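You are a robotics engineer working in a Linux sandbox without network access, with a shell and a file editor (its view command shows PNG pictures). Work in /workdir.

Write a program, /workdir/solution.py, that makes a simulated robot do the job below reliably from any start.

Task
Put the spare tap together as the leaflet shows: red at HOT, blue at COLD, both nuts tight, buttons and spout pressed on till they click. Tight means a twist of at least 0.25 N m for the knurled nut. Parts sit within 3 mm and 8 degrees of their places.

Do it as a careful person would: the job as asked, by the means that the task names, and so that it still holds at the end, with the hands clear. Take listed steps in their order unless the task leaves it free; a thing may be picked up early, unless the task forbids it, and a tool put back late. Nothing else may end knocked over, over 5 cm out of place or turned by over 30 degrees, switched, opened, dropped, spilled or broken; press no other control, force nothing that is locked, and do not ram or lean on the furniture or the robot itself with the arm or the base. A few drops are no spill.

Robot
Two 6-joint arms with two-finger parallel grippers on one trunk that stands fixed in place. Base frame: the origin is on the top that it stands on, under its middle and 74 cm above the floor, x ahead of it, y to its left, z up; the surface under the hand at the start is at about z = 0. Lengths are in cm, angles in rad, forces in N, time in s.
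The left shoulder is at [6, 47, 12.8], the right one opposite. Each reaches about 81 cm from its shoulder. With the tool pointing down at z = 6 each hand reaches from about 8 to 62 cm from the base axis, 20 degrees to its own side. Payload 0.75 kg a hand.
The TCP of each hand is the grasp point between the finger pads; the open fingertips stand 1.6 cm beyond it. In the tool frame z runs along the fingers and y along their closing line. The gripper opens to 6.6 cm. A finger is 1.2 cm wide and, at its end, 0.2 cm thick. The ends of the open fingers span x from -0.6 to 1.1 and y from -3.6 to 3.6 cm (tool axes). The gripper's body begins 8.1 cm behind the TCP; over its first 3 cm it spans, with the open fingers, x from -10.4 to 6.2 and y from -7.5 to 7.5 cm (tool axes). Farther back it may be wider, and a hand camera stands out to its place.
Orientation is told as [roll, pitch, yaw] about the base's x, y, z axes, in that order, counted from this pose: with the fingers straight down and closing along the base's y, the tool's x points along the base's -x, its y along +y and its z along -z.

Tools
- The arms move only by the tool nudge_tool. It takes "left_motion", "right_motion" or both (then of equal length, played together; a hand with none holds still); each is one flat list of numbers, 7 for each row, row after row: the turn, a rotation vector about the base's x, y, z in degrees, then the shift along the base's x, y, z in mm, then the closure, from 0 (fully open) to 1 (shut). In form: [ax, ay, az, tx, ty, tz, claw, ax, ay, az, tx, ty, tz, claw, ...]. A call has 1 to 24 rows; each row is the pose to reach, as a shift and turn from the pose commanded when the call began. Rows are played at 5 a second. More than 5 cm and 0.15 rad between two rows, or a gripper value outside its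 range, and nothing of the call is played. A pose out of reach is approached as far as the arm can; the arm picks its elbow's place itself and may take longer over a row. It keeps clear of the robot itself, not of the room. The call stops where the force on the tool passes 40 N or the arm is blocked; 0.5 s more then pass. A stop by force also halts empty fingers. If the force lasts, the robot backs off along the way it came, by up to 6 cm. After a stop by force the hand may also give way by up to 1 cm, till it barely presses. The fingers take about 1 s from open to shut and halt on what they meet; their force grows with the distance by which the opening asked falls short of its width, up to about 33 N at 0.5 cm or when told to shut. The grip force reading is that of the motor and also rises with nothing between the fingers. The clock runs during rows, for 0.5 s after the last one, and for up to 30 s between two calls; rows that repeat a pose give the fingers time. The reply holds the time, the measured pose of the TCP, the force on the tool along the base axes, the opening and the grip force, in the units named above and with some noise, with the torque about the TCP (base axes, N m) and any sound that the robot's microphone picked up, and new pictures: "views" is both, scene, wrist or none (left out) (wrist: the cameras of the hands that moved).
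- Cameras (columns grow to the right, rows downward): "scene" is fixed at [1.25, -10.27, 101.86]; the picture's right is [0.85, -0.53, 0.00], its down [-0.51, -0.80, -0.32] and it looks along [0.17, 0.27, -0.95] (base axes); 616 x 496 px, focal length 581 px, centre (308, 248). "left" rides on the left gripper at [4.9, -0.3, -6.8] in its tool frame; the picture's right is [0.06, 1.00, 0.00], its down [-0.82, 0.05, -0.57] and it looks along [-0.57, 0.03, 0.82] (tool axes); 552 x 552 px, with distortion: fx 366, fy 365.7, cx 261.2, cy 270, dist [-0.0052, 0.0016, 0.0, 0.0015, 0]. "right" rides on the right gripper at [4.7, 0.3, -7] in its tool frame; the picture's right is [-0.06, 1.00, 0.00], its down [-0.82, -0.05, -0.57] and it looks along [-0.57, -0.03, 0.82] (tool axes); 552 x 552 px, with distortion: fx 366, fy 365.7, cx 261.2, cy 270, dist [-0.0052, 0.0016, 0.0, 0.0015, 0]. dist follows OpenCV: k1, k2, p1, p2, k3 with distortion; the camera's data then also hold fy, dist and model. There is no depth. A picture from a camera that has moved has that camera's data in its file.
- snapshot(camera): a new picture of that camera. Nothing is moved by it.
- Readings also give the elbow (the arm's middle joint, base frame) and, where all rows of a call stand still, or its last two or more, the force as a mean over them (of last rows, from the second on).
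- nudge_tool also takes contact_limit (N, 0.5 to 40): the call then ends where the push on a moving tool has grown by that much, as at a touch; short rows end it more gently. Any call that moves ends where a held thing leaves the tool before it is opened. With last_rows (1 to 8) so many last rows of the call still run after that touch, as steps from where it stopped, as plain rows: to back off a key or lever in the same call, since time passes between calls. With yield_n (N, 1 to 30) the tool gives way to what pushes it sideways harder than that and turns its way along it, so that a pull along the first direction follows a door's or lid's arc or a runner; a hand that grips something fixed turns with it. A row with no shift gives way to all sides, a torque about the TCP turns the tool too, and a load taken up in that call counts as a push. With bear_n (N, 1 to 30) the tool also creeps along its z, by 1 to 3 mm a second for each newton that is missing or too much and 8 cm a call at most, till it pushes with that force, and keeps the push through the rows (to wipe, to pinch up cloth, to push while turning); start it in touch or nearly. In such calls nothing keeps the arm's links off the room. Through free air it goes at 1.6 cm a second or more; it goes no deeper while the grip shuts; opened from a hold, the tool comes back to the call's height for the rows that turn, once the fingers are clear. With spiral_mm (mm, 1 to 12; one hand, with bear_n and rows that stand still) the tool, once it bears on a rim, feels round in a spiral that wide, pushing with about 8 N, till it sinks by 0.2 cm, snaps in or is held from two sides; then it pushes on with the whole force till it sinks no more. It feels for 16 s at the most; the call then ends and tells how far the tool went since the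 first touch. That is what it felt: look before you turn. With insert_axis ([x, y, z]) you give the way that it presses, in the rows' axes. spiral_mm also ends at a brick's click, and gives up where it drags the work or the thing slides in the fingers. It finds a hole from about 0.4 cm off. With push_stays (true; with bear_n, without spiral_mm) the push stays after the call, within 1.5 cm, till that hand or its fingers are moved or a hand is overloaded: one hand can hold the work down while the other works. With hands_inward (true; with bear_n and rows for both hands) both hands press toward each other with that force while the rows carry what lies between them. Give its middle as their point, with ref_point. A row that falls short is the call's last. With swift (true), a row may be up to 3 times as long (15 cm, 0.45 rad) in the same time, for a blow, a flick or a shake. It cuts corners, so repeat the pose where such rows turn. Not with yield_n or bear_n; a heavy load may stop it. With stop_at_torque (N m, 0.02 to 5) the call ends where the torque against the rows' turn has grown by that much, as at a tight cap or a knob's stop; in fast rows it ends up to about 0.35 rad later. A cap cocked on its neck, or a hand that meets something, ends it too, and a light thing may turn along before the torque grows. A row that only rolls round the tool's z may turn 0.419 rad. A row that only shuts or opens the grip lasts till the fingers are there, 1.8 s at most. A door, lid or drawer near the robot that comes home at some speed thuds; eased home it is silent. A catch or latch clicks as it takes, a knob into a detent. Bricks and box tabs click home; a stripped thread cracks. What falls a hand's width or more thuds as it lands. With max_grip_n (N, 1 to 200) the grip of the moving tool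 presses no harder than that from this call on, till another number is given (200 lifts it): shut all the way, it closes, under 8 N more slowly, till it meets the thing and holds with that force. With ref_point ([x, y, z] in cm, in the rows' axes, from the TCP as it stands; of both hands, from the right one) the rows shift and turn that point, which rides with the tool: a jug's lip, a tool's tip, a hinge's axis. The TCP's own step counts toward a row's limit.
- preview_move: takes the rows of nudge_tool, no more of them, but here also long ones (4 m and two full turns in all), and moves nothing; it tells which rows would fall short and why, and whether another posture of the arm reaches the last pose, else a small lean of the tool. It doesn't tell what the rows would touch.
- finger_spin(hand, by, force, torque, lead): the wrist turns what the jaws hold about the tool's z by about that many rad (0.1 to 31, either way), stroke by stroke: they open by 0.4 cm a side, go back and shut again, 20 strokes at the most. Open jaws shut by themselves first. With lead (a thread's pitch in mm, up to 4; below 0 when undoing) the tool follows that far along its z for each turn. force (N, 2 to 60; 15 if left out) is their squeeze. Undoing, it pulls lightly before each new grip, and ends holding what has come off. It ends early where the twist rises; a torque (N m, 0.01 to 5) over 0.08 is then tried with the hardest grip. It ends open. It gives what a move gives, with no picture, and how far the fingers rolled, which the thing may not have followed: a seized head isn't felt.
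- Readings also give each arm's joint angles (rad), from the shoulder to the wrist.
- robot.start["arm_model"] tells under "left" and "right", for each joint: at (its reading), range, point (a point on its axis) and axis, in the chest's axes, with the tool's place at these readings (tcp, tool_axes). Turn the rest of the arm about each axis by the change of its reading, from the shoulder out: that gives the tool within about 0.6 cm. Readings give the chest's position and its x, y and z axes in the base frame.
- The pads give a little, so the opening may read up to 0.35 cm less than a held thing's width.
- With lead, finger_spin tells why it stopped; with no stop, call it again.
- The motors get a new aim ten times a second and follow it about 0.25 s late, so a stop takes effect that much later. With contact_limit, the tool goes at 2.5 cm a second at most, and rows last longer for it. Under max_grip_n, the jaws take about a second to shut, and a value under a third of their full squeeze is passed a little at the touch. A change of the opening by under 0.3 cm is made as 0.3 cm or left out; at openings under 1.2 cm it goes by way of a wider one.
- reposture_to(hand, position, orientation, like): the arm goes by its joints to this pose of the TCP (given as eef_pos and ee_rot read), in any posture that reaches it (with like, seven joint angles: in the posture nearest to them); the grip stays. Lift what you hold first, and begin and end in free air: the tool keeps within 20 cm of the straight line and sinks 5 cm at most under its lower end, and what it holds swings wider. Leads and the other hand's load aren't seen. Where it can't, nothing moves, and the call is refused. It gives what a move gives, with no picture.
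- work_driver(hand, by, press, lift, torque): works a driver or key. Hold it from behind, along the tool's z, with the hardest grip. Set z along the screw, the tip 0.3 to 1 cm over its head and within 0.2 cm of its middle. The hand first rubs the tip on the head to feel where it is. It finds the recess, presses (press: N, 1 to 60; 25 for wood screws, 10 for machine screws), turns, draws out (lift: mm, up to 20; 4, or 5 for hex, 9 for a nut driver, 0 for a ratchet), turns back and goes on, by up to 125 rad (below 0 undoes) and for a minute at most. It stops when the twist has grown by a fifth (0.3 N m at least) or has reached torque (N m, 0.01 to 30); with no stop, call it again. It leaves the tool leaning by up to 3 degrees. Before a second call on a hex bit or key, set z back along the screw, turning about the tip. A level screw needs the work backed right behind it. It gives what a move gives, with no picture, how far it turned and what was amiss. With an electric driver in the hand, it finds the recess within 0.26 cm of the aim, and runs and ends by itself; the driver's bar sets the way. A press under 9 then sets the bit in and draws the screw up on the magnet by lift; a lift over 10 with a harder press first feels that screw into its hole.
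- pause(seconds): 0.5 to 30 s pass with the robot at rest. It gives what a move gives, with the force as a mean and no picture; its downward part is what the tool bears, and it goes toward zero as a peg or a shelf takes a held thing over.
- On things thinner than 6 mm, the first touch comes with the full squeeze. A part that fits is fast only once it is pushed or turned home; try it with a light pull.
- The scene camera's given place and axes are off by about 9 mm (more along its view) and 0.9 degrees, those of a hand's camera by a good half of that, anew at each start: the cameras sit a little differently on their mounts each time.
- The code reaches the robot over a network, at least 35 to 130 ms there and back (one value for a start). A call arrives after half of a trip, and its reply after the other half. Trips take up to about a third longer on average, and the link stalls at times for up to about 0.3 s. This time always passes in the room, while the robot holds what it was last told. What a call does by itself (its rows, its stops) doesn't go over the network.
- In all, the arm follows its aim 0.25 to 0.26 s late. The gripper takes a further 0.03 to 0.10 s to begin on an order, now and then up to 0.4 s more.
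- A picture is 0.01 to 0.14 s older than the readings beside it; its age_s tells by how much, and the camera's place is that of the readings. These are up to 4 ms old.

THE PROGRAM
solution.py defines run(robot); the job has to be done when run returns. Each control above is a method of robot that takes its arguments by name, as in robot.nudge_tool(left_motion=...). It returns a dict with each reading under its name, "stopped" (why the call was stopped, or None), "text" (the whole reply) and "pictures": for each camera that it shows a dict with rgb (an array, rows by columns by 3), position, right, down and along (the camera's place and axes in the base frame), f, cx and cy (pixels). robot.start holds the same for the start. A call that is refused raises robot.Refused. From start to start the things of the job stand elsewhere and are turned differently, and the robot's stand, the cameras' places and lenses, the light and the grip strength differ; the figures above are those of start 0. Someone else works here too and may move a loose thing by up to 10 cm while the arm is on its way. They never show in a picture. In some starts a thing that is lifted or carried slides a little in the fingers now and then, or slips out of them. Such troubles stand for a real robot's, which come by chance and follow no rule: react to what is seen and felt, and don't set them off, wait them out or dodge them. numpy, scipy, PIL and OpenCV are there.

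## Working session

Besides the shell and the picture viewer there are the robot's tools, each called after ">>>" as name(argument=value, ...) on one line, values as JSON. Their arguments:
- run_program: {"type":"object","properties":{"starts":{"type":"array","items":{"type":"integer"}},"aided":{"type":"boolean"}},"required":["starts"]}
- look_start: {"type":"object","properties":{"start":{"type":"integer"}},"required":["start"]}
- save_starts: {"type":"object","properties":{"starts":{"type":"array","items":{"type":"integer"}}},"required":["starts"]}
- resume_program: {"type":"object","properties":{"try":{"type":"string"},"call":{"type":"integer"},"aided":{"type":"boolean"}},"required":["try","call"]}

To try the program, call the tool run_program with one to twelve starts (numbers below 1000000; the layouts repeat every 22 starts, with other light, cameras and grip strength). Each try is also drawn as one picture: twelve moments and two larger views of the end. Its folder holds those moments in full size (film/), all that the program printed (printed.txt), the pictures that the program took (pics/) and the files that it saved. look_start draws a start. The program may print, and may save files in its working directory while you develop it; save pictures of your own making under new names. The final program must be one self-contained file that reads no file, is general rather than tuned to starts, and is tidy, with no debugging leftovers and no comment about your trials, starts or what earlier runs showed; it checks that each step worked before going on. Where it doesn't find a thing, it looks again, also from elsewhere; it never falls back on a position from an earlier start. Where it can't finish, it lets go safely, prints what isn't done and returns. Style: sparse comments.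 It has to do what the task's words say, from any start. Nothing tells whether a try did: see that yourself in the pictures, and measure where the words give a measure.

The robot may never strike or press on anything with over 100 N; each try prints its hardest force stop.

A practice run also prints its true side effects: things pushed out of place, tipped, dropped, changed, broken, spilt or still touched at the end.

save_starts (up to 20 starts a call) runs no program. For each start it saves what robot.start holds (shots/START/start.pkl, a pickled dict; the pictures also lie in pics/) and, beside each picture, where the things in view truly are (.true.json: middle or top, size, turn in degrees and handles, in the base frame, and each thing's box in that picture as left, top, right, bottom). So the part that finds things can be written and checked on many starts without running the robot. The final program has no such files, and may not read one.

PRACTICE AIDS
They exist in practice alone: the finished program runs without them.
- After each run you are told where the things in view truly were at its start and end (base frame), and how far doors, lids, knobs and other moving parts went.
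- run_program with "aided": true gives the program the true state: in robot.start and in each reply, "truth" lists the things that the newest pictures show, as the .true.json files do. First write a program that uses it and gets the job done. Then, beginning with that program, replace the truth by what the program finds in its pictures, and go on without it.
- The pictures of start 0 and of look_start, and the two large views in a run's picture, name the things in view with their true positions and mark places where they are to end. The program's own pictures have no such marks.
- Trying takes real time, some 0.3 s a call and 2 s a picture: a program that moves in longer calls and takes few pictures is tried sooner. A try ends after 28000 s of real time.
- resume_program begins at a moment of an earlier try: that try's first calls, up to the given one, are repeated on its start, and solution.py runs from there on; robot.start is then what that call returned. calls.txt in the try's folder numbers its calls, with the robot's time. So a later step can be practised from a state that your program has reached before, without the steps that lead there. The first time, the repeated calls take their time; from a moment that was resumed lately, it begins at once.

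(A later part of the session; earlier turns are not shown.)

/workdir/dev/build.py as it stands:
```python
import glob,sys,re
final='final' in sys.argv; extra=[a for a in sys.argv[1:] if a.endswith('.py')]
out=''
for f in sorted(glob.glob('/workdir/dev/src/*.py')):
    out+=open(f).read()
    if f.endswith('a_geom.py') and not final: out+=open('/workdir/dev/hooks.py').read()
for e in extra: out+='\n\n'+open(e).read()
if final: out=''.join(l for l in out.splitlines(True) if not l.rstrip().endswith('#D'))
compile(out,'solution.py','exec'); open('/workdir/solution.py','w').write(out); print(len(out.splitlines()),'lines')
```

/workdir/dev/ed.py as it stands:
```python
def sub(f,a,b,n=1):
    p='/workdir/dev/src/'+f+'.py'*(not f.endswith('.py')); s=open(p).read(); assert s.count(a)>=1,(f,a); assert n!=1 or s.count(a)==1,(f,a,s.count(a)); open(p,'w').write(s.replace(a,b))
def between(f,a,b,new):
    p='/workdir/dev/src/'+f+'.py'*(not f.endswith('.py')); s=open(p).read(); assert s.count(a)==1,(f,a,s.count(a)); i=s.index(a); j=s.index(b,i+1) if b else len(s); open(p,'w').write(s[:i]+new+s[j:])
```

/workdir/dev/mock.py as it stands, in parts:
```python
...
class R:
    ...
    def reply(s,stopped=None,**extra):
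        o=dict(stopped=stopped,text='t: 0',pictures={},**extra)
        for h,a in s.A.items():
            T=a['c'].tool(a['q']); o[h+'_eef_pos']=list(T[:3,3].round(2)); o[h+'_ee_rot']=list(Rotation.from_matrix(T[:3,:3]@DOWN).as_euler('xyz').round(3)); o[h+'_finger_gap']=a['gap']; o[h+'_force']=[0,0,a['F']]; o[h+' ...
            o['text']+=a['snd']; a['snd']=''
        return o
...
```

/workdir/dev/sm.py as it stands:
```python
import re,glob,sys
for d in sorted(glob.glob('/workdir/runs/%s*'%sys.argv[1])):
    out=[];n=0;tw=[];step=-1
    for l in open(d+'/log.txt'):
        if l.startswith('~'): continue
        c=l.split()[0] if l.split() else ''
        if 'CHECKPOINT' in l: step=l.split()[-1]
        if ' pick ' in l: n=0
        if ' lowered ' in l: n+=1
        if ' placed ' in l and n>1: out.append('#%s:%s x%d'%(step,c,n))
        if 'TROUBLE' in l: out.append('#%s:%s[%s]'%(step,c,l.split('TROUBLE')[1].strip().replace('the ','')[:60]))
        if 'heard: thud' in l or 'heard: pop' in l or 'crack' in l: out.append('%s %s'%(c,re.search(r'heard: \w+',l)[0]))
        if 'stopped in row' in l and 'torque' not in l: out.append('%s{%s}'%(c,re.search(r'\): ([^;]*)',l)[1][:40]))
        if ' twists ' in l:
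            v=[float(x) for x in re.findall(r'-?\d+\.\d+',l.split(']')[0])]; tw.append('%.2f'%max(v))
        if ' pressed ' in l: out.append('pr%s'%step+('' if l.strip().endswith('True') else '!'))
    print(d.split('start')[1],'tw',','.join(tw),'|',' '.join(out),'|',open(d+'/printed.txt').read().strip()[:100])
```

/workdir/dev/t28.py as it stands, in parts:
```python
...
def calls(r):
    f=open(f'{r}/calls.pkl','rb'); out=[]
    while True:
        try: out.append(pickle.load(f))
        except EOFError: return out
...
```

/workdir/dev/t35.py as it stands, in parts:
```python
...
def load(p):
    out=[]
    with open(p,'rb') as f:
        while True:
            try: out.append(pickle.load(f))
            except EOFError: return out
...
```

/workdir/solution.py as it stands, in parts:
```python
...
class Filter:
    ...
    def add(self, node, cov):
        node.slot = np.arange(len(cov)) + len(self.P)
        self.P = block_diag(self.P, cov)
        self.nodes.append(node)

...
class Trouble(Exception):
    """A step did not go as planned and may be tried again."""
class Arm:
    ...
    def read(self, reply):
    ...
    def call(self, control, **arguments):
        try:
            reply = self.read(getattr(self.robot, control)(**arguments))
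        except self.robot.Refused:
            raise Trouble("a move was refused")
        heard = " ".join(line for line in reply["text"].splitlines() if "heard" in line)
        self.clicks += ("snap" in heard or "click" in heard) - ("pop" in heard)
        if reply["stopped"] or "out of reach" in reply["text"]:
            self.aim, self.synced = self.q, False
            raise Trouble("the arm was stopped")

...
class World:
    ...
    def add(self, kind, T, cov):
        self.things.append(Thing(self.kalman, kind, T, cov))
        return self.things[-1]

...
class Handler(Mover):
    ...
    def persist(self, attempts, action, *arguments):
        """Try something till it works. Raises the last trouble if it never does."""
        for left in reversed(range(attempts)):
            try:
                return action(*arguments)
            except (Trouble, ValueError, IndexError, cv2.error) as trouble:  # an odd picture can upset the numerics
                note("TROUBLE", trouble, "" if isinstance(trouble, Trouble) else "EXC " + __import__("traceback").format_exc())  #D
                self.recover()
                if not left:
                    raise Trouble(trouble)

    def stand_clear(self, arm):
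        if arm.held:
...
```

View /workdir/runs/036_start124/film.png

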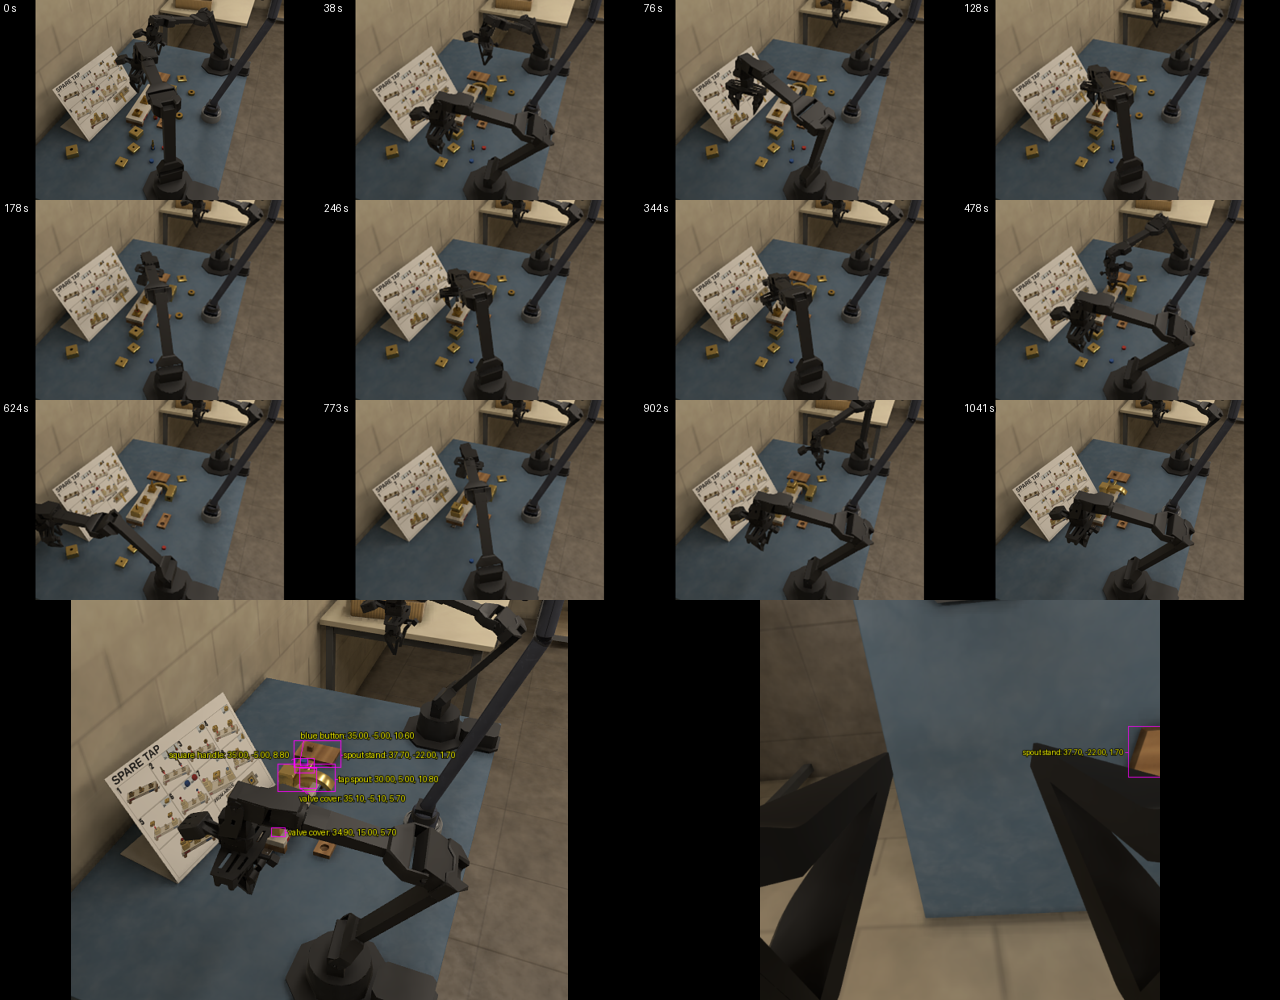

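```bash
cd /workdir; ls runs/036_start124/an | tail -12 | tr '\n' ' '; grep -E "saw red button" runs/036_start124/log.txt | tail -4; python - <<'E'
import cv2,glob,numpy as np
f=sorted(glob.glob('/workdir/runs/036_start124/an/*.jpg'))[-6:]
ims=[cv2.resize(cv2.imread(x),(420,420)) for x in f]
cv2.imwrite('/workdir/pics/m1.png',np.vstack([np.hstack(ims[:3]),np.hstack(ims[3:])]))
E
```

```text
0566.jpg 0569.jpg 0592.jpg 0597.jpg 0600.jpg 0602.jpg 0610.jpg 0613.jpg 0616.jpg 0625.jpg 0630.jpg 0633.jpg ~ 505   saw red button q 0.93 n 31 chi 0 d 10 [ 0.42 -0.22 -0.98 -0.06  0.47 -0.  ]
~ 512   saw red button q 0.83 n 28 chi 0 d 10 [ 0.47 -0.2  -0.94 -0.04  0.03  0.01]
~ 517   saw red button q 0.88 n 22 chi 1 d 19 [ 0.04 -0.72  0.24  0.26  0.1  -0.01]
~ 554   saw red button q 0.89 n 22 chi 1 d 23 [-0.26  0.13  0.47 -0.08 -0.23  0.02]
```

View /workdir/pics/m1.png

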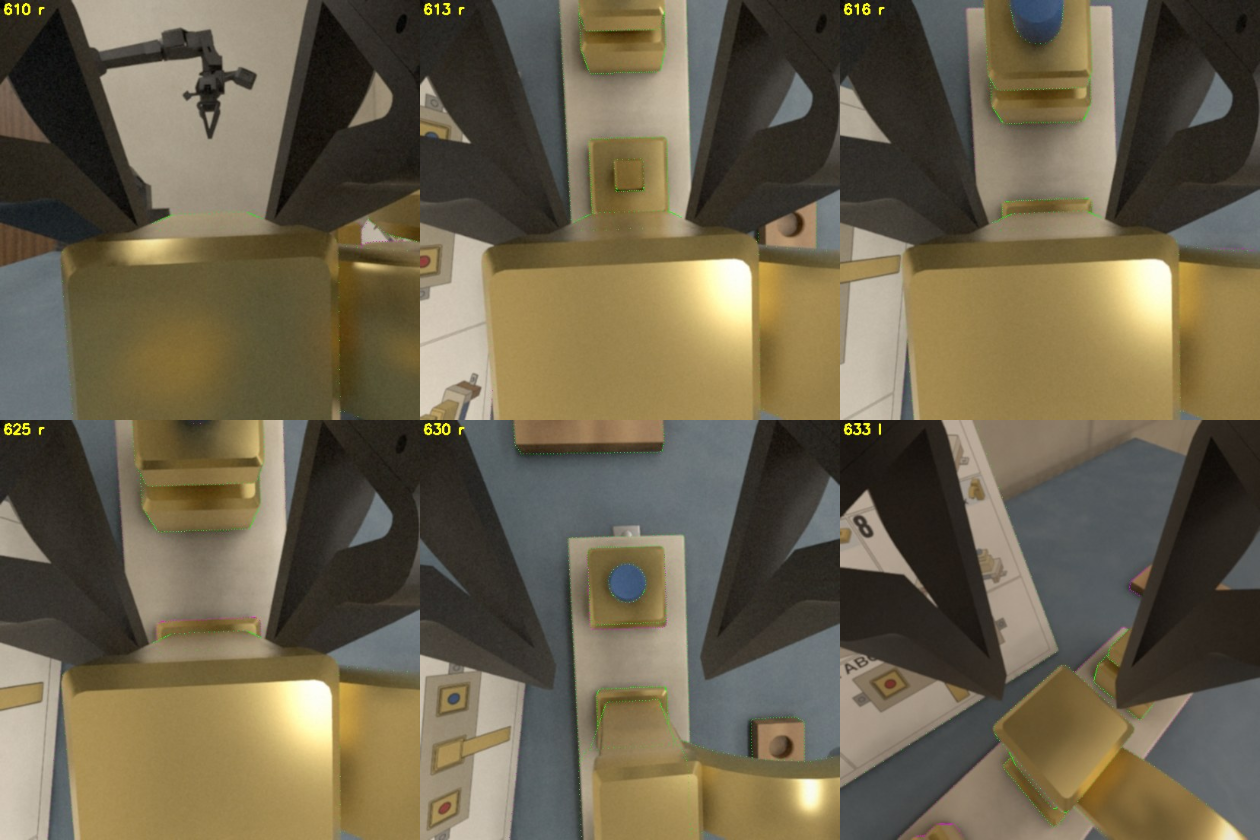

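```bash
cd /workdir; python dev/build.py final; awk 'length>130' solution.py | wc -l; grep -n "note(\|open(\|#D\|pickle\|truth" solution.py; cp solution.py dev/final_037.py
```

```text
2313 lines
0
```

>>> run_program(starts=[132,133,134,135,136,137,138,139,140,141,142,143])

```text
start 132: the program ran to its end; ended at 1113 s after 722 calls; force stops 0; side effects: none; picture: runs/037_start132/film.png
truly, at the start (base frame, cm): red cartridge middle [14.1, 32.8, 3.2], turned 42.0 degrees; valve cover middle [43.0, 20.9, 1.7], turned -93.0 degrees; square handle middle [16.1, 22.0, 1.1], turned 5.0 degrees; blue cartridge middle [42.9, 29.1, 3.2], turned -32.0 degrees; valve cover middle [51.2, 46.7, 1.7], turned -111.0 degrees; square handle middle [34.9, 36.5, 1.1], turned 139.0 degrees; spout flange middle [16.3, -5.7, 0.7], turned 72.0 degrees; knurled nut middle [13.0, 2.6, 0.8], turned 42.0 degrees; red button middle [37.5, 26.3, 0.6], turned 93.0 degrees; knurled nut middle [26.0, -9.1, 0.8], turned 59.0 degrees; blue button middle [22.5, 32.9, 0.6], turned 128.0 degrees; tap spout middle [38.2, -7.7, 4.3], turned 172.0 degrees; spout stand middle [37.7, -22.0, 1.7], turned -90.0 degrees; cartridge stand middle [21.5, 12.0, 0.7], turned -90.0 degrees; leaflet middle [59.6, 13.2, 13.3], turned -93.0 degrees
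truly, at the end (base frame, cm): valve cover middle [35.0, 14.9, 5.7], turned -180.0 degrees; square handle middle [35.0, 15.0, 8.8], turned 0.0 degrees; valve cover middle [35.0, -4.9, 5.7], turned 90.0 degrees; square handle middle [35.1, -5.1, 8.8], turned -90.0 degrees; spout flange middle [35.0, 5.0, 4.7], turned 90.0 degrees; red button middle [35.0, 15.0, 10.6], turned 87.0 degrees; blue button middle [35.0, -5.1, 10.6], turned -117.0 degrees; tap spout middle [30.0, 5.0, 10.8], turned -90.0 degrees; spout stand middle [37.7, -22.0, 1.7], turned -90.0 degrees

start 133: the program ran to its end; ended at 1236 s after 800 calls; force stops 0; side effects: none; picture: runs/037_start133/film.png
truly, at the start (base frame, cm): red cartridge middle [49.4, 12.2, 3.2], turned 125.0 degrees; valve cover middle [15.5, 31.5, 1.7], turned -107.0 degrees; square handle middle [53.0, 34.6, 1.1], turned 20.0 degrees; blue cartridge middle [48.5, -3.5, 3.2], turned 124.0 degrees; valve cover middle [16.2, 4.0, 1.7], turned 23.0 degrees; square handle middle [44.3, 36.1, 1.1], turned -97.0 degrees; spout flange middle [10.7, -19.1, 0.7], turned -123.0 degrees; knurled nut middle [28.2, -3.7, 0.8], turned -101.0 degrees; red button middle [26.3, 23.4, 0.6], turned -173.0 degrees; knurled nut middle [27.3, -15.0, 0.8], turned -103.0 degrees; blue button middle [20.5, 15.8, 0.6], turned -53.0 degrees; tap spout middle [51.1, -27.2, 3.0], turned -135.0 degrees; cartridge stand middle [26.5, 7.0, 0.7], turned -90.0 degrees; spout stand middle [42.9, -32.5, 1.7], turned -70.0 degrees; leaflet middle [65.6, 5.6, 13.3], turned -88.0 degrees
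truly, at the end (base frame, cm): valve cover middle [39.9, -9.9, 5.7], turned -90.0 degrees; square handle middle [40.1, -9.9, 8.8], turned 0.0 degrees; valve cover middle [39.9, 9.9, 5.7], turned 0.0 degrees; square handle middle [40.0, 10.0, 8.8], turned 180.0 degrees; spout flange middle [40.0, 0.1, 4.7], turned 90.0 degrees; red button middle [40.0, 10.0, 10.6], turned 178.0 degrees; blue button middle [40.0, -9.9, 10.6], turned 5.0 degrees; tap spout middle [35.0, 0.0, 10.8], turned -90.0 degrees; spout stand middle [42.9, -32.5, 1.7], turned -70.0 degrees

start 134: the program ran to its end; ended at 1148 s after 719 calls; force stops 0; side effects: none; picture: runs/037_start134/film.png
truly, at the start (base frame, cm): red cartridge middle [25.4, -24.2, 3.2], turned -1.0 degrees; valve cover middle [11.8, 5.3, 1.7], turned 149.0 degrees; square handle middle [14.8, -11.2, 1.1], turned -115.0 degrees; blue cartridge middle [17.4, -2.1, 3.2], turned -158.0 degrees; valve cover middle [49.8, 24.1, 1.7], turned -41.0 degrees; square handle middle [32.3, 13.8, 1.1], turned 90.0 degrees; spout flange middle [14.7, -27.1, 0.7], turned -102.0 degrees; knurled nut middle [34.0, -10.3, 0.8], turned -174.0 degrees; red button middle [28.6, 6.9, 0.6], turned 118.0 degrees; knurled nut middle [25.5, -15.3, 0.8], turned -85.0 degrees; blue button middle [27.4, 23.8, 0.6], turned 107.0 degrees; tap spout middle [30.7, -45.8, 2.6], turned -102.0 degrees; spout stand middle [35.5, -37.4, 1.7], turned -87.0 degrees
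truly, at the end (base frame, cm): valve cover middle [40.1, -20.0, 5.7], turned 90.0 degrees; square handle middle [40.0, -19.9, 8.8], turned 180.0 degrees; valve cover middle [40.0, -0.1, 5.7], turned -90.0 degrees; square handle middle [40.0, -0.1, 8.8], turned -90.0 degrees; spout flange middle [40.1, -10.0, 4.7], turned -180.0 degrees; red button middle [40.0, 0.0, 10.6], turned 117.0 degrees; blue button middle [40.0, -19.9, 10.6], turned 136.0 degrees; tap spout middle [35.0, -10.0, 10.8], turned -90.0 degrees; spout stand middle [35.5, -37.4, 1.7], turned -87.0 degrees

start 135: the program ran to its end; ended at 1349 s after 859 calls; force stops 0; side effects: none; picture: runs/037_start135/film.png
truly, at the start (base frame, cm): red cartridge middle [48.5, -7.0, 3.2], turned -67.0 degrees; valve cover middle [34.4, 22.0, 1.7], turned -40.0 degrees; square handle middle [53.0, 35.1, 1.1], turned 1.0 degrees; blue cartridge middle [9.8, 20.8, 3.2], turned -94.0 degrees; valve cover middle [49.1, 12.1, 1.7], turned 112.0 degrees; square handle middle [21.4, 31.8, 1.1], turned 36.0 degrees; spout flange middle [28.7, -3.5, 0.7], turned 156.0 degrees; knurled nut middle [17.8, 6.3, 0.8], turned -100.0 degrees; red button middle [16.8, 12.6, 0.6], turned -177.0 degrees; knurled nut middle [17.5, -15.8, 0.8], turned -99.0 degrees; blue button middle [35.7, 31.8, 0.6], turned 173.0 degrees; tap spout middle [23.8, -34.7, 2.1], turned 72.0 degrees; cartridge stand middle [26.5, 7.0, 0.7], turned -90.0 degrees; spout stand middle [28.5, -26.3, 1.7], turned -66.0 degrees; leaflet middle [65.5, 2.1, 13.3], turned -88.0 degrees
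truly, at the end (base frame, cm): valve cover middle [40.1, -9.9, 5.7], turned 0.0 degrees; square handle middle [40.0, 10.0, 8.8], turned -90.0 degrees; valve cover middle [40.1, 9.9, 5.7], turned 0.0 degrees; square handle middle [40.1, -9.9, 8.8], turned 90.0 degrees; spout flange middle [40.0, 0.1, 4.7], turned 180.0 degrees; red button middle [40.0, 10.0, 10.6], turned -161.0 degrees; blue button middle [40.0, -9.9, 10.6], turned 178.0 degrees; tap spout middle [35.0, 0.0, 10.8], turned -90.0 degrees; spout stand middle [28.5, -26.3, 1.7], turned -66.0 degrees

start 136: the program ran to its end; ended at 1209 s after 754 calls; force stops 0; side effects: none; picture: runs/037_start136/film.png
truly, at the start (base frame, cm): red cartridge middle [27.6, 3.3, 3.2], turned -70.0 degrees; valve cover middle [42.4, -3.1, 1.7], turned -90.0 degrees; square handle middle [29.7, 29.6, 1.1], turned 101.0 degrees; blue cartridge middle [19.6, -7.1, 3.2], turned -122.0 degrees; valve cover middle [42.3, 21.4, 1.7], turned -168.0 degrees; square handle middle [8.2, 24.4, 1.1], turned 29.0 degrees; spout flange middle [11.7, -17.9, 0.7], turned 169.0 degrees; knurled nut middle [11.3, -3.3, 0.8], turned 15.0 degrees; red button middle [16.1, 21.3, 0.6], turned -54.0 degrees; knurled nut middle [20.6, -13.3, 0.8], turned -173.0 degrees; blue button middle [21.6, 17.3, 0.6], turned 47.0 degrees; tap spout middle [29.1, -29.0, 2.1], turned 59.0 degrees; spout stand middle [37.8, -27.0, 1.7], turned -90.0 degrees; cartridge stand middle [21.5, 7.0, 0.7], turned -90.0 degrees; leaflet middle [60.0, -0.5, 13.3], turned -94.0 degrees
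truly, at the end (base frame, cm): valve cover middle [35.0, -10.0, 5.7], turned -180.0 degrees; square handle middle [35.0, 10.0, 8.8], turned 90.0 degrees; valve cover middle [35.0, 10.1, 5.7], turned -180.0 degrees; square handle middle [35.0, -9.9, 8.8], turned 179.0 degrees; spout flange middle [35.0, -0.1, 4.7], turned -180.0 degrees; red button middle [35.0, 10.0, 10.6], turned -44.0 degrees; blue button middle [35.0, -9.9, 10.6], turned -127.0 degrees; tap spout middle [30.0, 0.0, 10.8], turned -90.0 degrees; spout stand middle [37.8, -27.0, 1.7], turned -90.0 degrees

start 137: the program ran to its end; ended at 1188 s after 766 calls; force stops 0; side effects: none; picture: runs/037_start137/film.png
truly, at the start (base frame, cm): red cartridge middle [42.6, 10.1, 3.2], turned 49.0 degrees; valve cover middle [27.6, 30.6, 1.7], turned 95.0 degrees; square handle middle [21.8, 43.4, 1.1], turned 2.0 degrees; blue cartridge middle [28.8, 5.9, 3.2], turned 22.0 degrees; valve cover middle [38.6, 25.1, 1.7], turned 145.0 degrees; square handle middle [41.9, 38.7, 1.1], turned 75.0 degrees; spout flange middle [21.4, -19.8, 0.7], turned -130.0 degrees; knurled nut middle [12.3, 13.7, 0.8], turned -142.0 degrees; red button middle [18.8, 21.8, 0.6], turned 6.0 degrees; knurled nut middle [21.8, -8.8, 0.8], turned 133.0 degrees; blue button middle [13.9, 21.0, 0.6], turned 102.0 degrees; tap spout middle [27.8, -34.7, 2.1], turned 91.0 degrees; spout stand middle [37.8, -22.0, 1.7], turned -90.0 degrees; cartridge stand middle [21.5, 12.0, 0.7], turned -90.0 degrees; leaflet middle [60.4, 6.1, 13.3], turned -87.0 degrees
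truly, at the end (base frame, cm): valve cover middle [35.1, -5.0, 5.7], turned 180.0 degrees; square handle middle [35.1, -5.0, 8.8], turned 90.0 degrees; valve cover middle [35.0, 15.0, 5.7], turned 0.0 degrees; square handle middle [35.0, 15.0, 8.8], turned 0.0 degrees; spout flange middle [35.0, 5.1, 4.7], turned 90.0 degrees; red button middle [35.0, 15.0, 10.6], turned 40.0 degrees; blue button middle [35.0, -5.0, 10.6], turned -81.0 degrees; tap spout middle [30.0, 5.0, 10.8], turned -90.0 degrees; spout stand middle [37.8, -22.0, 1.7], turned -90.0 degrees

start 138: the program ran to its end; ended at 1010 s after 673 calls; force stops 0; side effects: none; picture: runs/037_start138/film.png
truly, at the start (base frame, cm): red cartridge middle [23.1, -11.5, 3.2], turned -98.0 degrees; valve cover middle [34.7, 31.4, 1.7], turned 1.0 degrees; square handle middle [20.9, 27.9, 1.1], turned -109.0 degrees; blue cartridge middle [41.3, 16.2, 3.2], turned -97.0 degrees; valve cover middle [31.4, 41.5, 1.7], turned 63.0 degrees; square handle middle [47.2, 38.7, 1.1], turned 0.0 degrees; spout flange middle [10.3, -17.7, 0.7], turned 72.0 degrees; knurled nut middle [11.5, 5.5, 0.8], turned -146.0 degrees; red button middle [5.3, 19.5, 0.6], turned -131.0 degrees; knurled nut middle [23.2, 7.2, 0.8], turned 129.0 degrees; blue button middle [9.8, 25.4, 0.6], turned -102.0 degrees; tap spout middle [25.6, -21.8, 2.1], turned 83.0 degrees; cartridge stand middle [16.5, 17.0, 0.7], turned -90.0 degrees; spout stand middle [32.8, -17.0, 1.7], turned -90.0 degrees; leaflet middle [55.3, 10.4, 13.3], turned -93.0 degrees
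truly, at the end (base frame, cm): valve cover middle [30.0, 20.0, 5.7], turned -90.0 degrees; square handle middle [30.0, 20.0, 8.8], turned -90.0 degrees; valve cover middle [30.0, 0.0, 5.7], turned 0.0 degrees; square handle middle [30.1, 0.0, 8.8], turned -90.0 degrees; spout flange middle [30.0, 9.9, 4.7], turned 0.0 degrees; red button middle [30.0, 20.0, 10.6], turned -77.0 degrees; blue button middle [30.0, 0.1, 10.6], turned -112.0 degrees; tap spout middle [25.0, 10.0, 10.8], turned -90.0 degrees; cartridge stand middle [16.5, 17.0, 0.7], turned -90.0 degrees; spout stand middle [32.8, -17.0, 1.7], turned -90.0 degrees

start 139: the program ran to its end; ended at 1356 s after 806 calls; force stops 0; side effects: none; picture: runs/037_start139/film.png
truly, at the start (base frame, cm): red cartridge middle [23.9, -0.1, 3.2], turned -134.0 degrees; valve cover middle [28.9, 33.5, 1.7], turned 13.0 degrees; square handle middle [16.4, 23.1, 1.1], turned -45.0 degrees; blue cartridge middle [38.3, -3.0, 3.2], turned 95.0 degrees; valve cover middle [27.8, 23.3, 1.7], turned 147.0 degrees; square handle middle [-1.0, 17.6, 1.1], turned -18.0 degrees; spout flange middle [12.5, -28.2, 0.7], turned 173.0 degrees; knurled nut middle [6.7, -8.0, 0.8], turned 68.0 degrees; red button middle [9.2, 6.8, 0.6], turned 95.0 degrees; knurled nut middle [12.7, -15.7, 0.8], turned -131.0 degrees; blue button middle [17.7, 16.4, 0.6], turned 32.0 degrees; tap spout middle [27.6, -35.9, 2.8], turned -78.0 degrees; cartridge stand middle [16.5, 7.0, 0.7], turned -90.0 degrees; leaflet middle [54.1, 1.1, 13.3], turned -85.0 degrees; spout stand middle [28.7, -29.0, 1.7], turned -76.0 degrees
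truly, at the end (base frame, cm): valve cover middle [30.0, -10.0, 5.7], turned 90.0 degrees; square handle middle [30.0, 10.0, 8.8], turned -90.0 degrees; valve cover middle [30.0, 9.9, 5.7], turned 90.0 degrees; square handle middle [30.0, -10.0, 8.8], turned 90.0 degrees; spout flange middle [30.0, -0.1, 4.7], turned 180.0 degrees; red button middle [30.0, 9.9, 10.6], turned 38.0 degrees; blue button middle [30.0, -10.0, 10.6], turned 5.0 degrees; tap spout middle [25.0, 0.0, 10.8], turned -90.0 degrees; spout stand middle [28.7, -29.0, 1.7], turned -76.0 degrees

start 140: the program ran to its end; ended at 1139 s after 727 calls; force stops 0; side effects: none; picture: runs/037_start140/film.png
truly, at the start (base frame, cm): red cartridge middle [45.1, 10.6, 3.2], turned -73.0 degrees; valve cover middle [13.4, -4.2, 1.7], turned -146.0 degrees; square handle middle [12.2, 17.6, 1.1], turned -137.0 degrees; blue cartridge middle [41.2, -0.4, 3.2], turned 17.0 degrees; valve cover middle [36.7, 22.4, 1.7], turned 89.0 degrees; square handle middle [29.6, 24.2, 1.1], turned -171.0 degrees; spout flange middle [21.6, -16.0, 0.7], turned -11.0 degrees; knurled nut middle [15.2, -27.1, 0.8], turned 35.0 degrees; red button middle [18.6, 7.8, 0.6], turned -139.0 degrees; knurled nut middle [24.1, -28.6, 0.8], turned -147.0 degrees; blue button middle [28.7, 9.3, 0.6], turned 143.0 degrees; tap spout middle [38.7, -41.0, 3.1], turned -168.0 degrees; cartridge stand middle [21.5, -3.0, 0.7], turned -90.0 degrees; spout stand middle [46.0, -42.5, 1.7], turned -103.0 degrees; leaflet middle [58.5, -3.4, 13.3], turned -91.0 degrees
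truly, at the end (base frame, cm): red cartridge middle [35.0, 0.0, 7.6], turned 92.0 degrees; valve cover middle [35.0, 0.0, 5.7], turned 0.0 degrees; square handle middle [35.0, -20.0, 8.8], turned -90.0 degrees; valve cover middle [35.0, -20.0, 5.7], turned 90.0 degrees; square handle middle [35.0, 0.0, 8.8], turned 0.0 degrees; spout flange middle [35.0, -10.0, 4.7], turned 0.0 degrees; red button middle [35.0, 0.0, 10.6], turned -79.0 degrees; blue button middle [35.0, -20.0, 10.6], turned 86.0 degrees; tap spout middle [30.0, -10.0, 10.8], turned -90.0 degrees; spout stand middle [46.0, -42.5, 1.7], turned -103.0 degrees

start 141: the program ran to its end; ended at 1272 s after 815 calls; force stops 0; side effects: none; picture: runs/037_start141/film.png
truly, at the start (base frame, cm): red cartridge middle [29.7, -12.3, 3.2], turned 94.0 degrees; valve cover middle [28.4, 27.4, 1.7], turned -113.0 degrees; square handle middle [20.2, 32.5, 1.1], turned 73.0 degrees; blue cartridge middle [51.7, 6.8, 3.2], turned -104.0 degrees; valve cover middle [48.5, 49.4, 1.7], turned 22.0 degrees; spout flange middle [26.5, -23.4, 0.7], turned -17.0 degrees; knurled nut middle [11.4, 11.2, 0.8], turned -60.0 degrees; red button middle [32.9, 18.8, 0.6], turned -94.0 degrees; knurled nut middle [17.6, -4.4, 0.8], turned 52.0 degrees; blue button middle [20.0, 26.9, 0.6], turned -112.0 degrees; tap spout middle [45.0, -12.3, 2.6], turned 20.0 degrees; spout stand middle [42.7, -17.0, 1.7], turned -90.0 degrees; cartridge stand middle [26.5, 17.0, 0.7], turned -90.0 degrees; leaflet middle [65.4, 21.2, 13.3], turned -91.0 degrees
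truly, at the end (base frame, cm): valve cover middle [40.1, 19.9, 5.7], turned 0.0 degrees; square handle middle [40.0, 20.0, 8.8], turned 90.0 degrees; valve cover middle [40.0, 0.0, 5.7], turned 90.0 degrees; square handle middle [40.0, 0.0, 8.8], turned 90.0 degrees; spout flange middle [40.1, 9.9, 4.7], turned 90.0 degrees; red button middle [39.9, 20.0, 10.6], turned -99.0 degrees; blue button middle [40.0, -0.1, 10.6], turned 92.0 degrees; tap spout middle [35.0, 10.0, 10.8], turned -90.0 degrees; cartridge stand middle [26.5, 17.0, 0.7], turned -90.0 degrees

start 142: the program ran to its end; ended at 1223 s after 791 calls; force stops 0; side effects: none; picture: runs/037_start142/film.png
truly, at the start (base frame, cm): red cartridge middle [42.1, 1.2, 3.2], turned 91.0 degrees; valve cover middle [26.4, 35.2, 1.7], turned -92.0 degrees; square handle middle [36.1, 12.8, 1.1], turned 78.0 degrees; blue cartridge middle [19.4, 21.5, 3.2], turned -143.0 degrees; valve cover middle [42.3, 25.3, 1.7], turned 11.0 degrees; square handle middle [0.0, 9.8, 1.1], turned -40.0 degrees; spout flange middle [38.8, -24.8, 0.7], turned -78.0 degrees; knurled nut middle [19.5, -12.3, 0.8], turned 78.0 degrees; red button middle [22.9, 15.6, 0.6], turned -41.0 degrees; knurled nut middle [19.5, -19.1, 0.8], turned 129.0 degrees; blue button middle [27.9, 16.8, 0.6], turned 70.0 degrees; tap spout middle [28.3, -42.2, 2.1], turned 102.0 degrees; cartridge stand middle [16.5, 2.0, 0.7], turned -90.0 degrees; spout stand middle [28.9, -33.8, 1.7], turned -95.0 degrees; leaflet middle [55.7, -0.7, 13.3], turned -90.0 degrees
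truly, at the end (base frame, cm): valve cover middle [30.1, -15.0, 5.7], turned 0.0 degrees; square handle middle [30.0, 5.0, 8.8], turned -90.0 degrees; valve cover middle [30.0, 5.0, 5.7], turned -90.0 degrees; square handle middle [30.1, -15.0, 8.8], turned 90.0 degrees; spout flange middle [30.0, -5.0, 4.7], turned 90.0 degrees; red button middle [30.0, 5.0, 10.6], turned -6.0 degrees; blue button middle [30.0, -15.0, 10.6], turned 67.0 degrees; tap spout middle [25.0, -5.0, 10.8], turned -90.0 degrees; spout stand middle [28.9, -33.8, 1.7], turned -95.0 degrees

start 143: the program ran to its end; ended at 1221 s after 799 calls; force stops 0; side effects: none; picture: runs/037_start143/film.png
truly, at the start (base frame, cm): red cartridge middle [32.3, 19.1, 3.2], turned -55.0 degrees; valve cover middle [21.5, 26.7, 1.7], turned -148.0 degrees; square handle middle [42.8, 17.1, 1.1], turned 172.0 degrees; blue cartridge middle [11.0, -3.9, 3.2], turned 160.0 degrees; valve cover middle [37.9, 28.0, 1.7], turned -20.0 degrees; square handle middle [9.4, 3.5, 1.1], turned 42.0 degrees; spout flange middle [42.0, -11.0, 0.7], turned -79.0 degrees; knurled nut middle [15.2, -17.4, 0.8], turned 57.0 degrees; red button middle [27.0, 13.2, 0.6], turned 9.0 degrees; knurled nut middle [26.6, -11.8, 0.8], turned -1.0 degrees; blue button middle [0.8, 9.2, 0.6], turned -96.0 degrees; tap spout middle [32.7, -39.8, 2.1], turned 126.0 degrees; cartridge stand middle [21.5, 2.0, 0.7], turned -90.0 degrees; leaflet middle [59.2, 5.4, 13.3], turned -94.0 degrees; spout stand middle [32.4, -33.4, 1.7], turned -115.0 degrees
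truly, at the end (base frame, cm): valve cover middle [35.0, -14.9, 5.7], turned 0.0 degrees; square handle middle [35.0, 4.9, 8.8], turned 180.0 degrees; valve cover middle [35.0, 5.0, 5.7], turned -90.0 degrees; square handle middle [35.0, -14.9, 8.8], turned 90.0 degrees; spout flange middle [35.0, -4.9, 4.7], turned 90.0 degrees; red button middle [35.0, 5.0, 10.6], turned 36.0 degrees; blue button middle [35.0, -15.0, 10.6], turned -121.0 degrees; tap spout middle [30.0, -5.0, 10.8], turned -90.0 degrees; spout stand middle [32.4, -33.4, 1.7], turned -115.0 degrees
```

```bash
cd /workdir; ls runs/037_start132; ls -la runs/037_start132/.link 2>/dev/null | head; head -5 runs/037_start132/calls.txt; cut -d' ' -f2- runs/037_start132/calls.txt | sed 's/[0-9.]\+/N/g' | sort | uniq -c | sort -rn | head -20; cat runs/037_start1*/printed.txt
```

```text
calls.txt
film
film.png
pics
printed.txt
solution.py
1 0.8 s reposture_to
2 3.1 s nudge_tool
3 4.0 s reposture_to
4 6.0 s nudge_tool
5 6.8 s nudge_tool
    718 N s nudge_tool
      4 N s reposture_to
```

```bash
cd /workdir; python - <<'E'
import pickle
f=open('/workdir/runs/036_start129/calls.pkl','rb'); s=set()
while True:
    try: n,k,o=pickle.load(f)
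    except EOFError: break
    if o.get('stopped'): s.add(str(o['stopped']))
print(s)
exec(open('/workdir/dev/ed.py').read())
sub('e_arm','''raise Trouble("the arm was stopped")''','''raise Trouble(f"the arm was stopped ({reply['stopped'] or 'out of reach'})")''')
sub('i_job','''                if not left:
                    raise Trouble(trouble)
''','''                if not left:
                    raise Trouble(trouble)
                print(f"Trying again because {trouble}.")
''')
E
sed -i "s/,open(d+'\/printed.txt').read().strip()\[:100\])/,' '.join(l for l in open(d+'\/printed.txt') if not l.startswith('Trying'))[:200])/" dev/sm.py; python dev/build.py; sed -n 1,40p solution.py
```

```text
{'stopped in row 20 (left hand): the torque grew by the amount asked; the commanded pose is now the measured one', 'stopped in row 5 (right hand): the held thing left the tool; the commanded pose is now the measured one', 'stopped in row 6 (left hand): the held thing left the tool; the commanded pose is now the measured one', 'stopped in row 21 (right hand): the torque grew by the amount asked; the commanded pose is now the measured one'}
2424 lines
"""Assemble the spare tap. Lengths are in cm; poses are 4x4 matrices."""
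import copy
import itertools
from contextlib import suppress
from functools import cached_property

import cv2
import numpy as np
from scipy.linalg import block_diag
from scipy.sparse.csgraph import dijkstra
from scipy.spatial import ConvexHull
from scipy.spatial.transform import Rotation

norm = np.linalg.norm
rad = np.radians
EX, EY, EZ = np.eye(3)


# ---------------------------------------------------------------- geometry

def unit(v):
    return v / (norm(v, axis=-1, keepdims=True) + 1e-12)


def rot(v):
    x, y, z = v
    a = np.sqrt(x * x + y * y + z * z) + 1e-12
    k = np.array([[0, -z, y], [z, 0, -x], [-y, x, 0]]) / a
    return np.eye(3) + np.sin(a) * k + (1 - np.cos(a)) * k @ k


def rotvec(R):
    return Rotation.from_matrix(R[:3, :3]).as_rotvec()


def pose(p=(0, 0, 0), R=None):
    T = np.eye(4)
    T[:3, 3] = p
    if R is not None:
        T[:3, :3] = R
```

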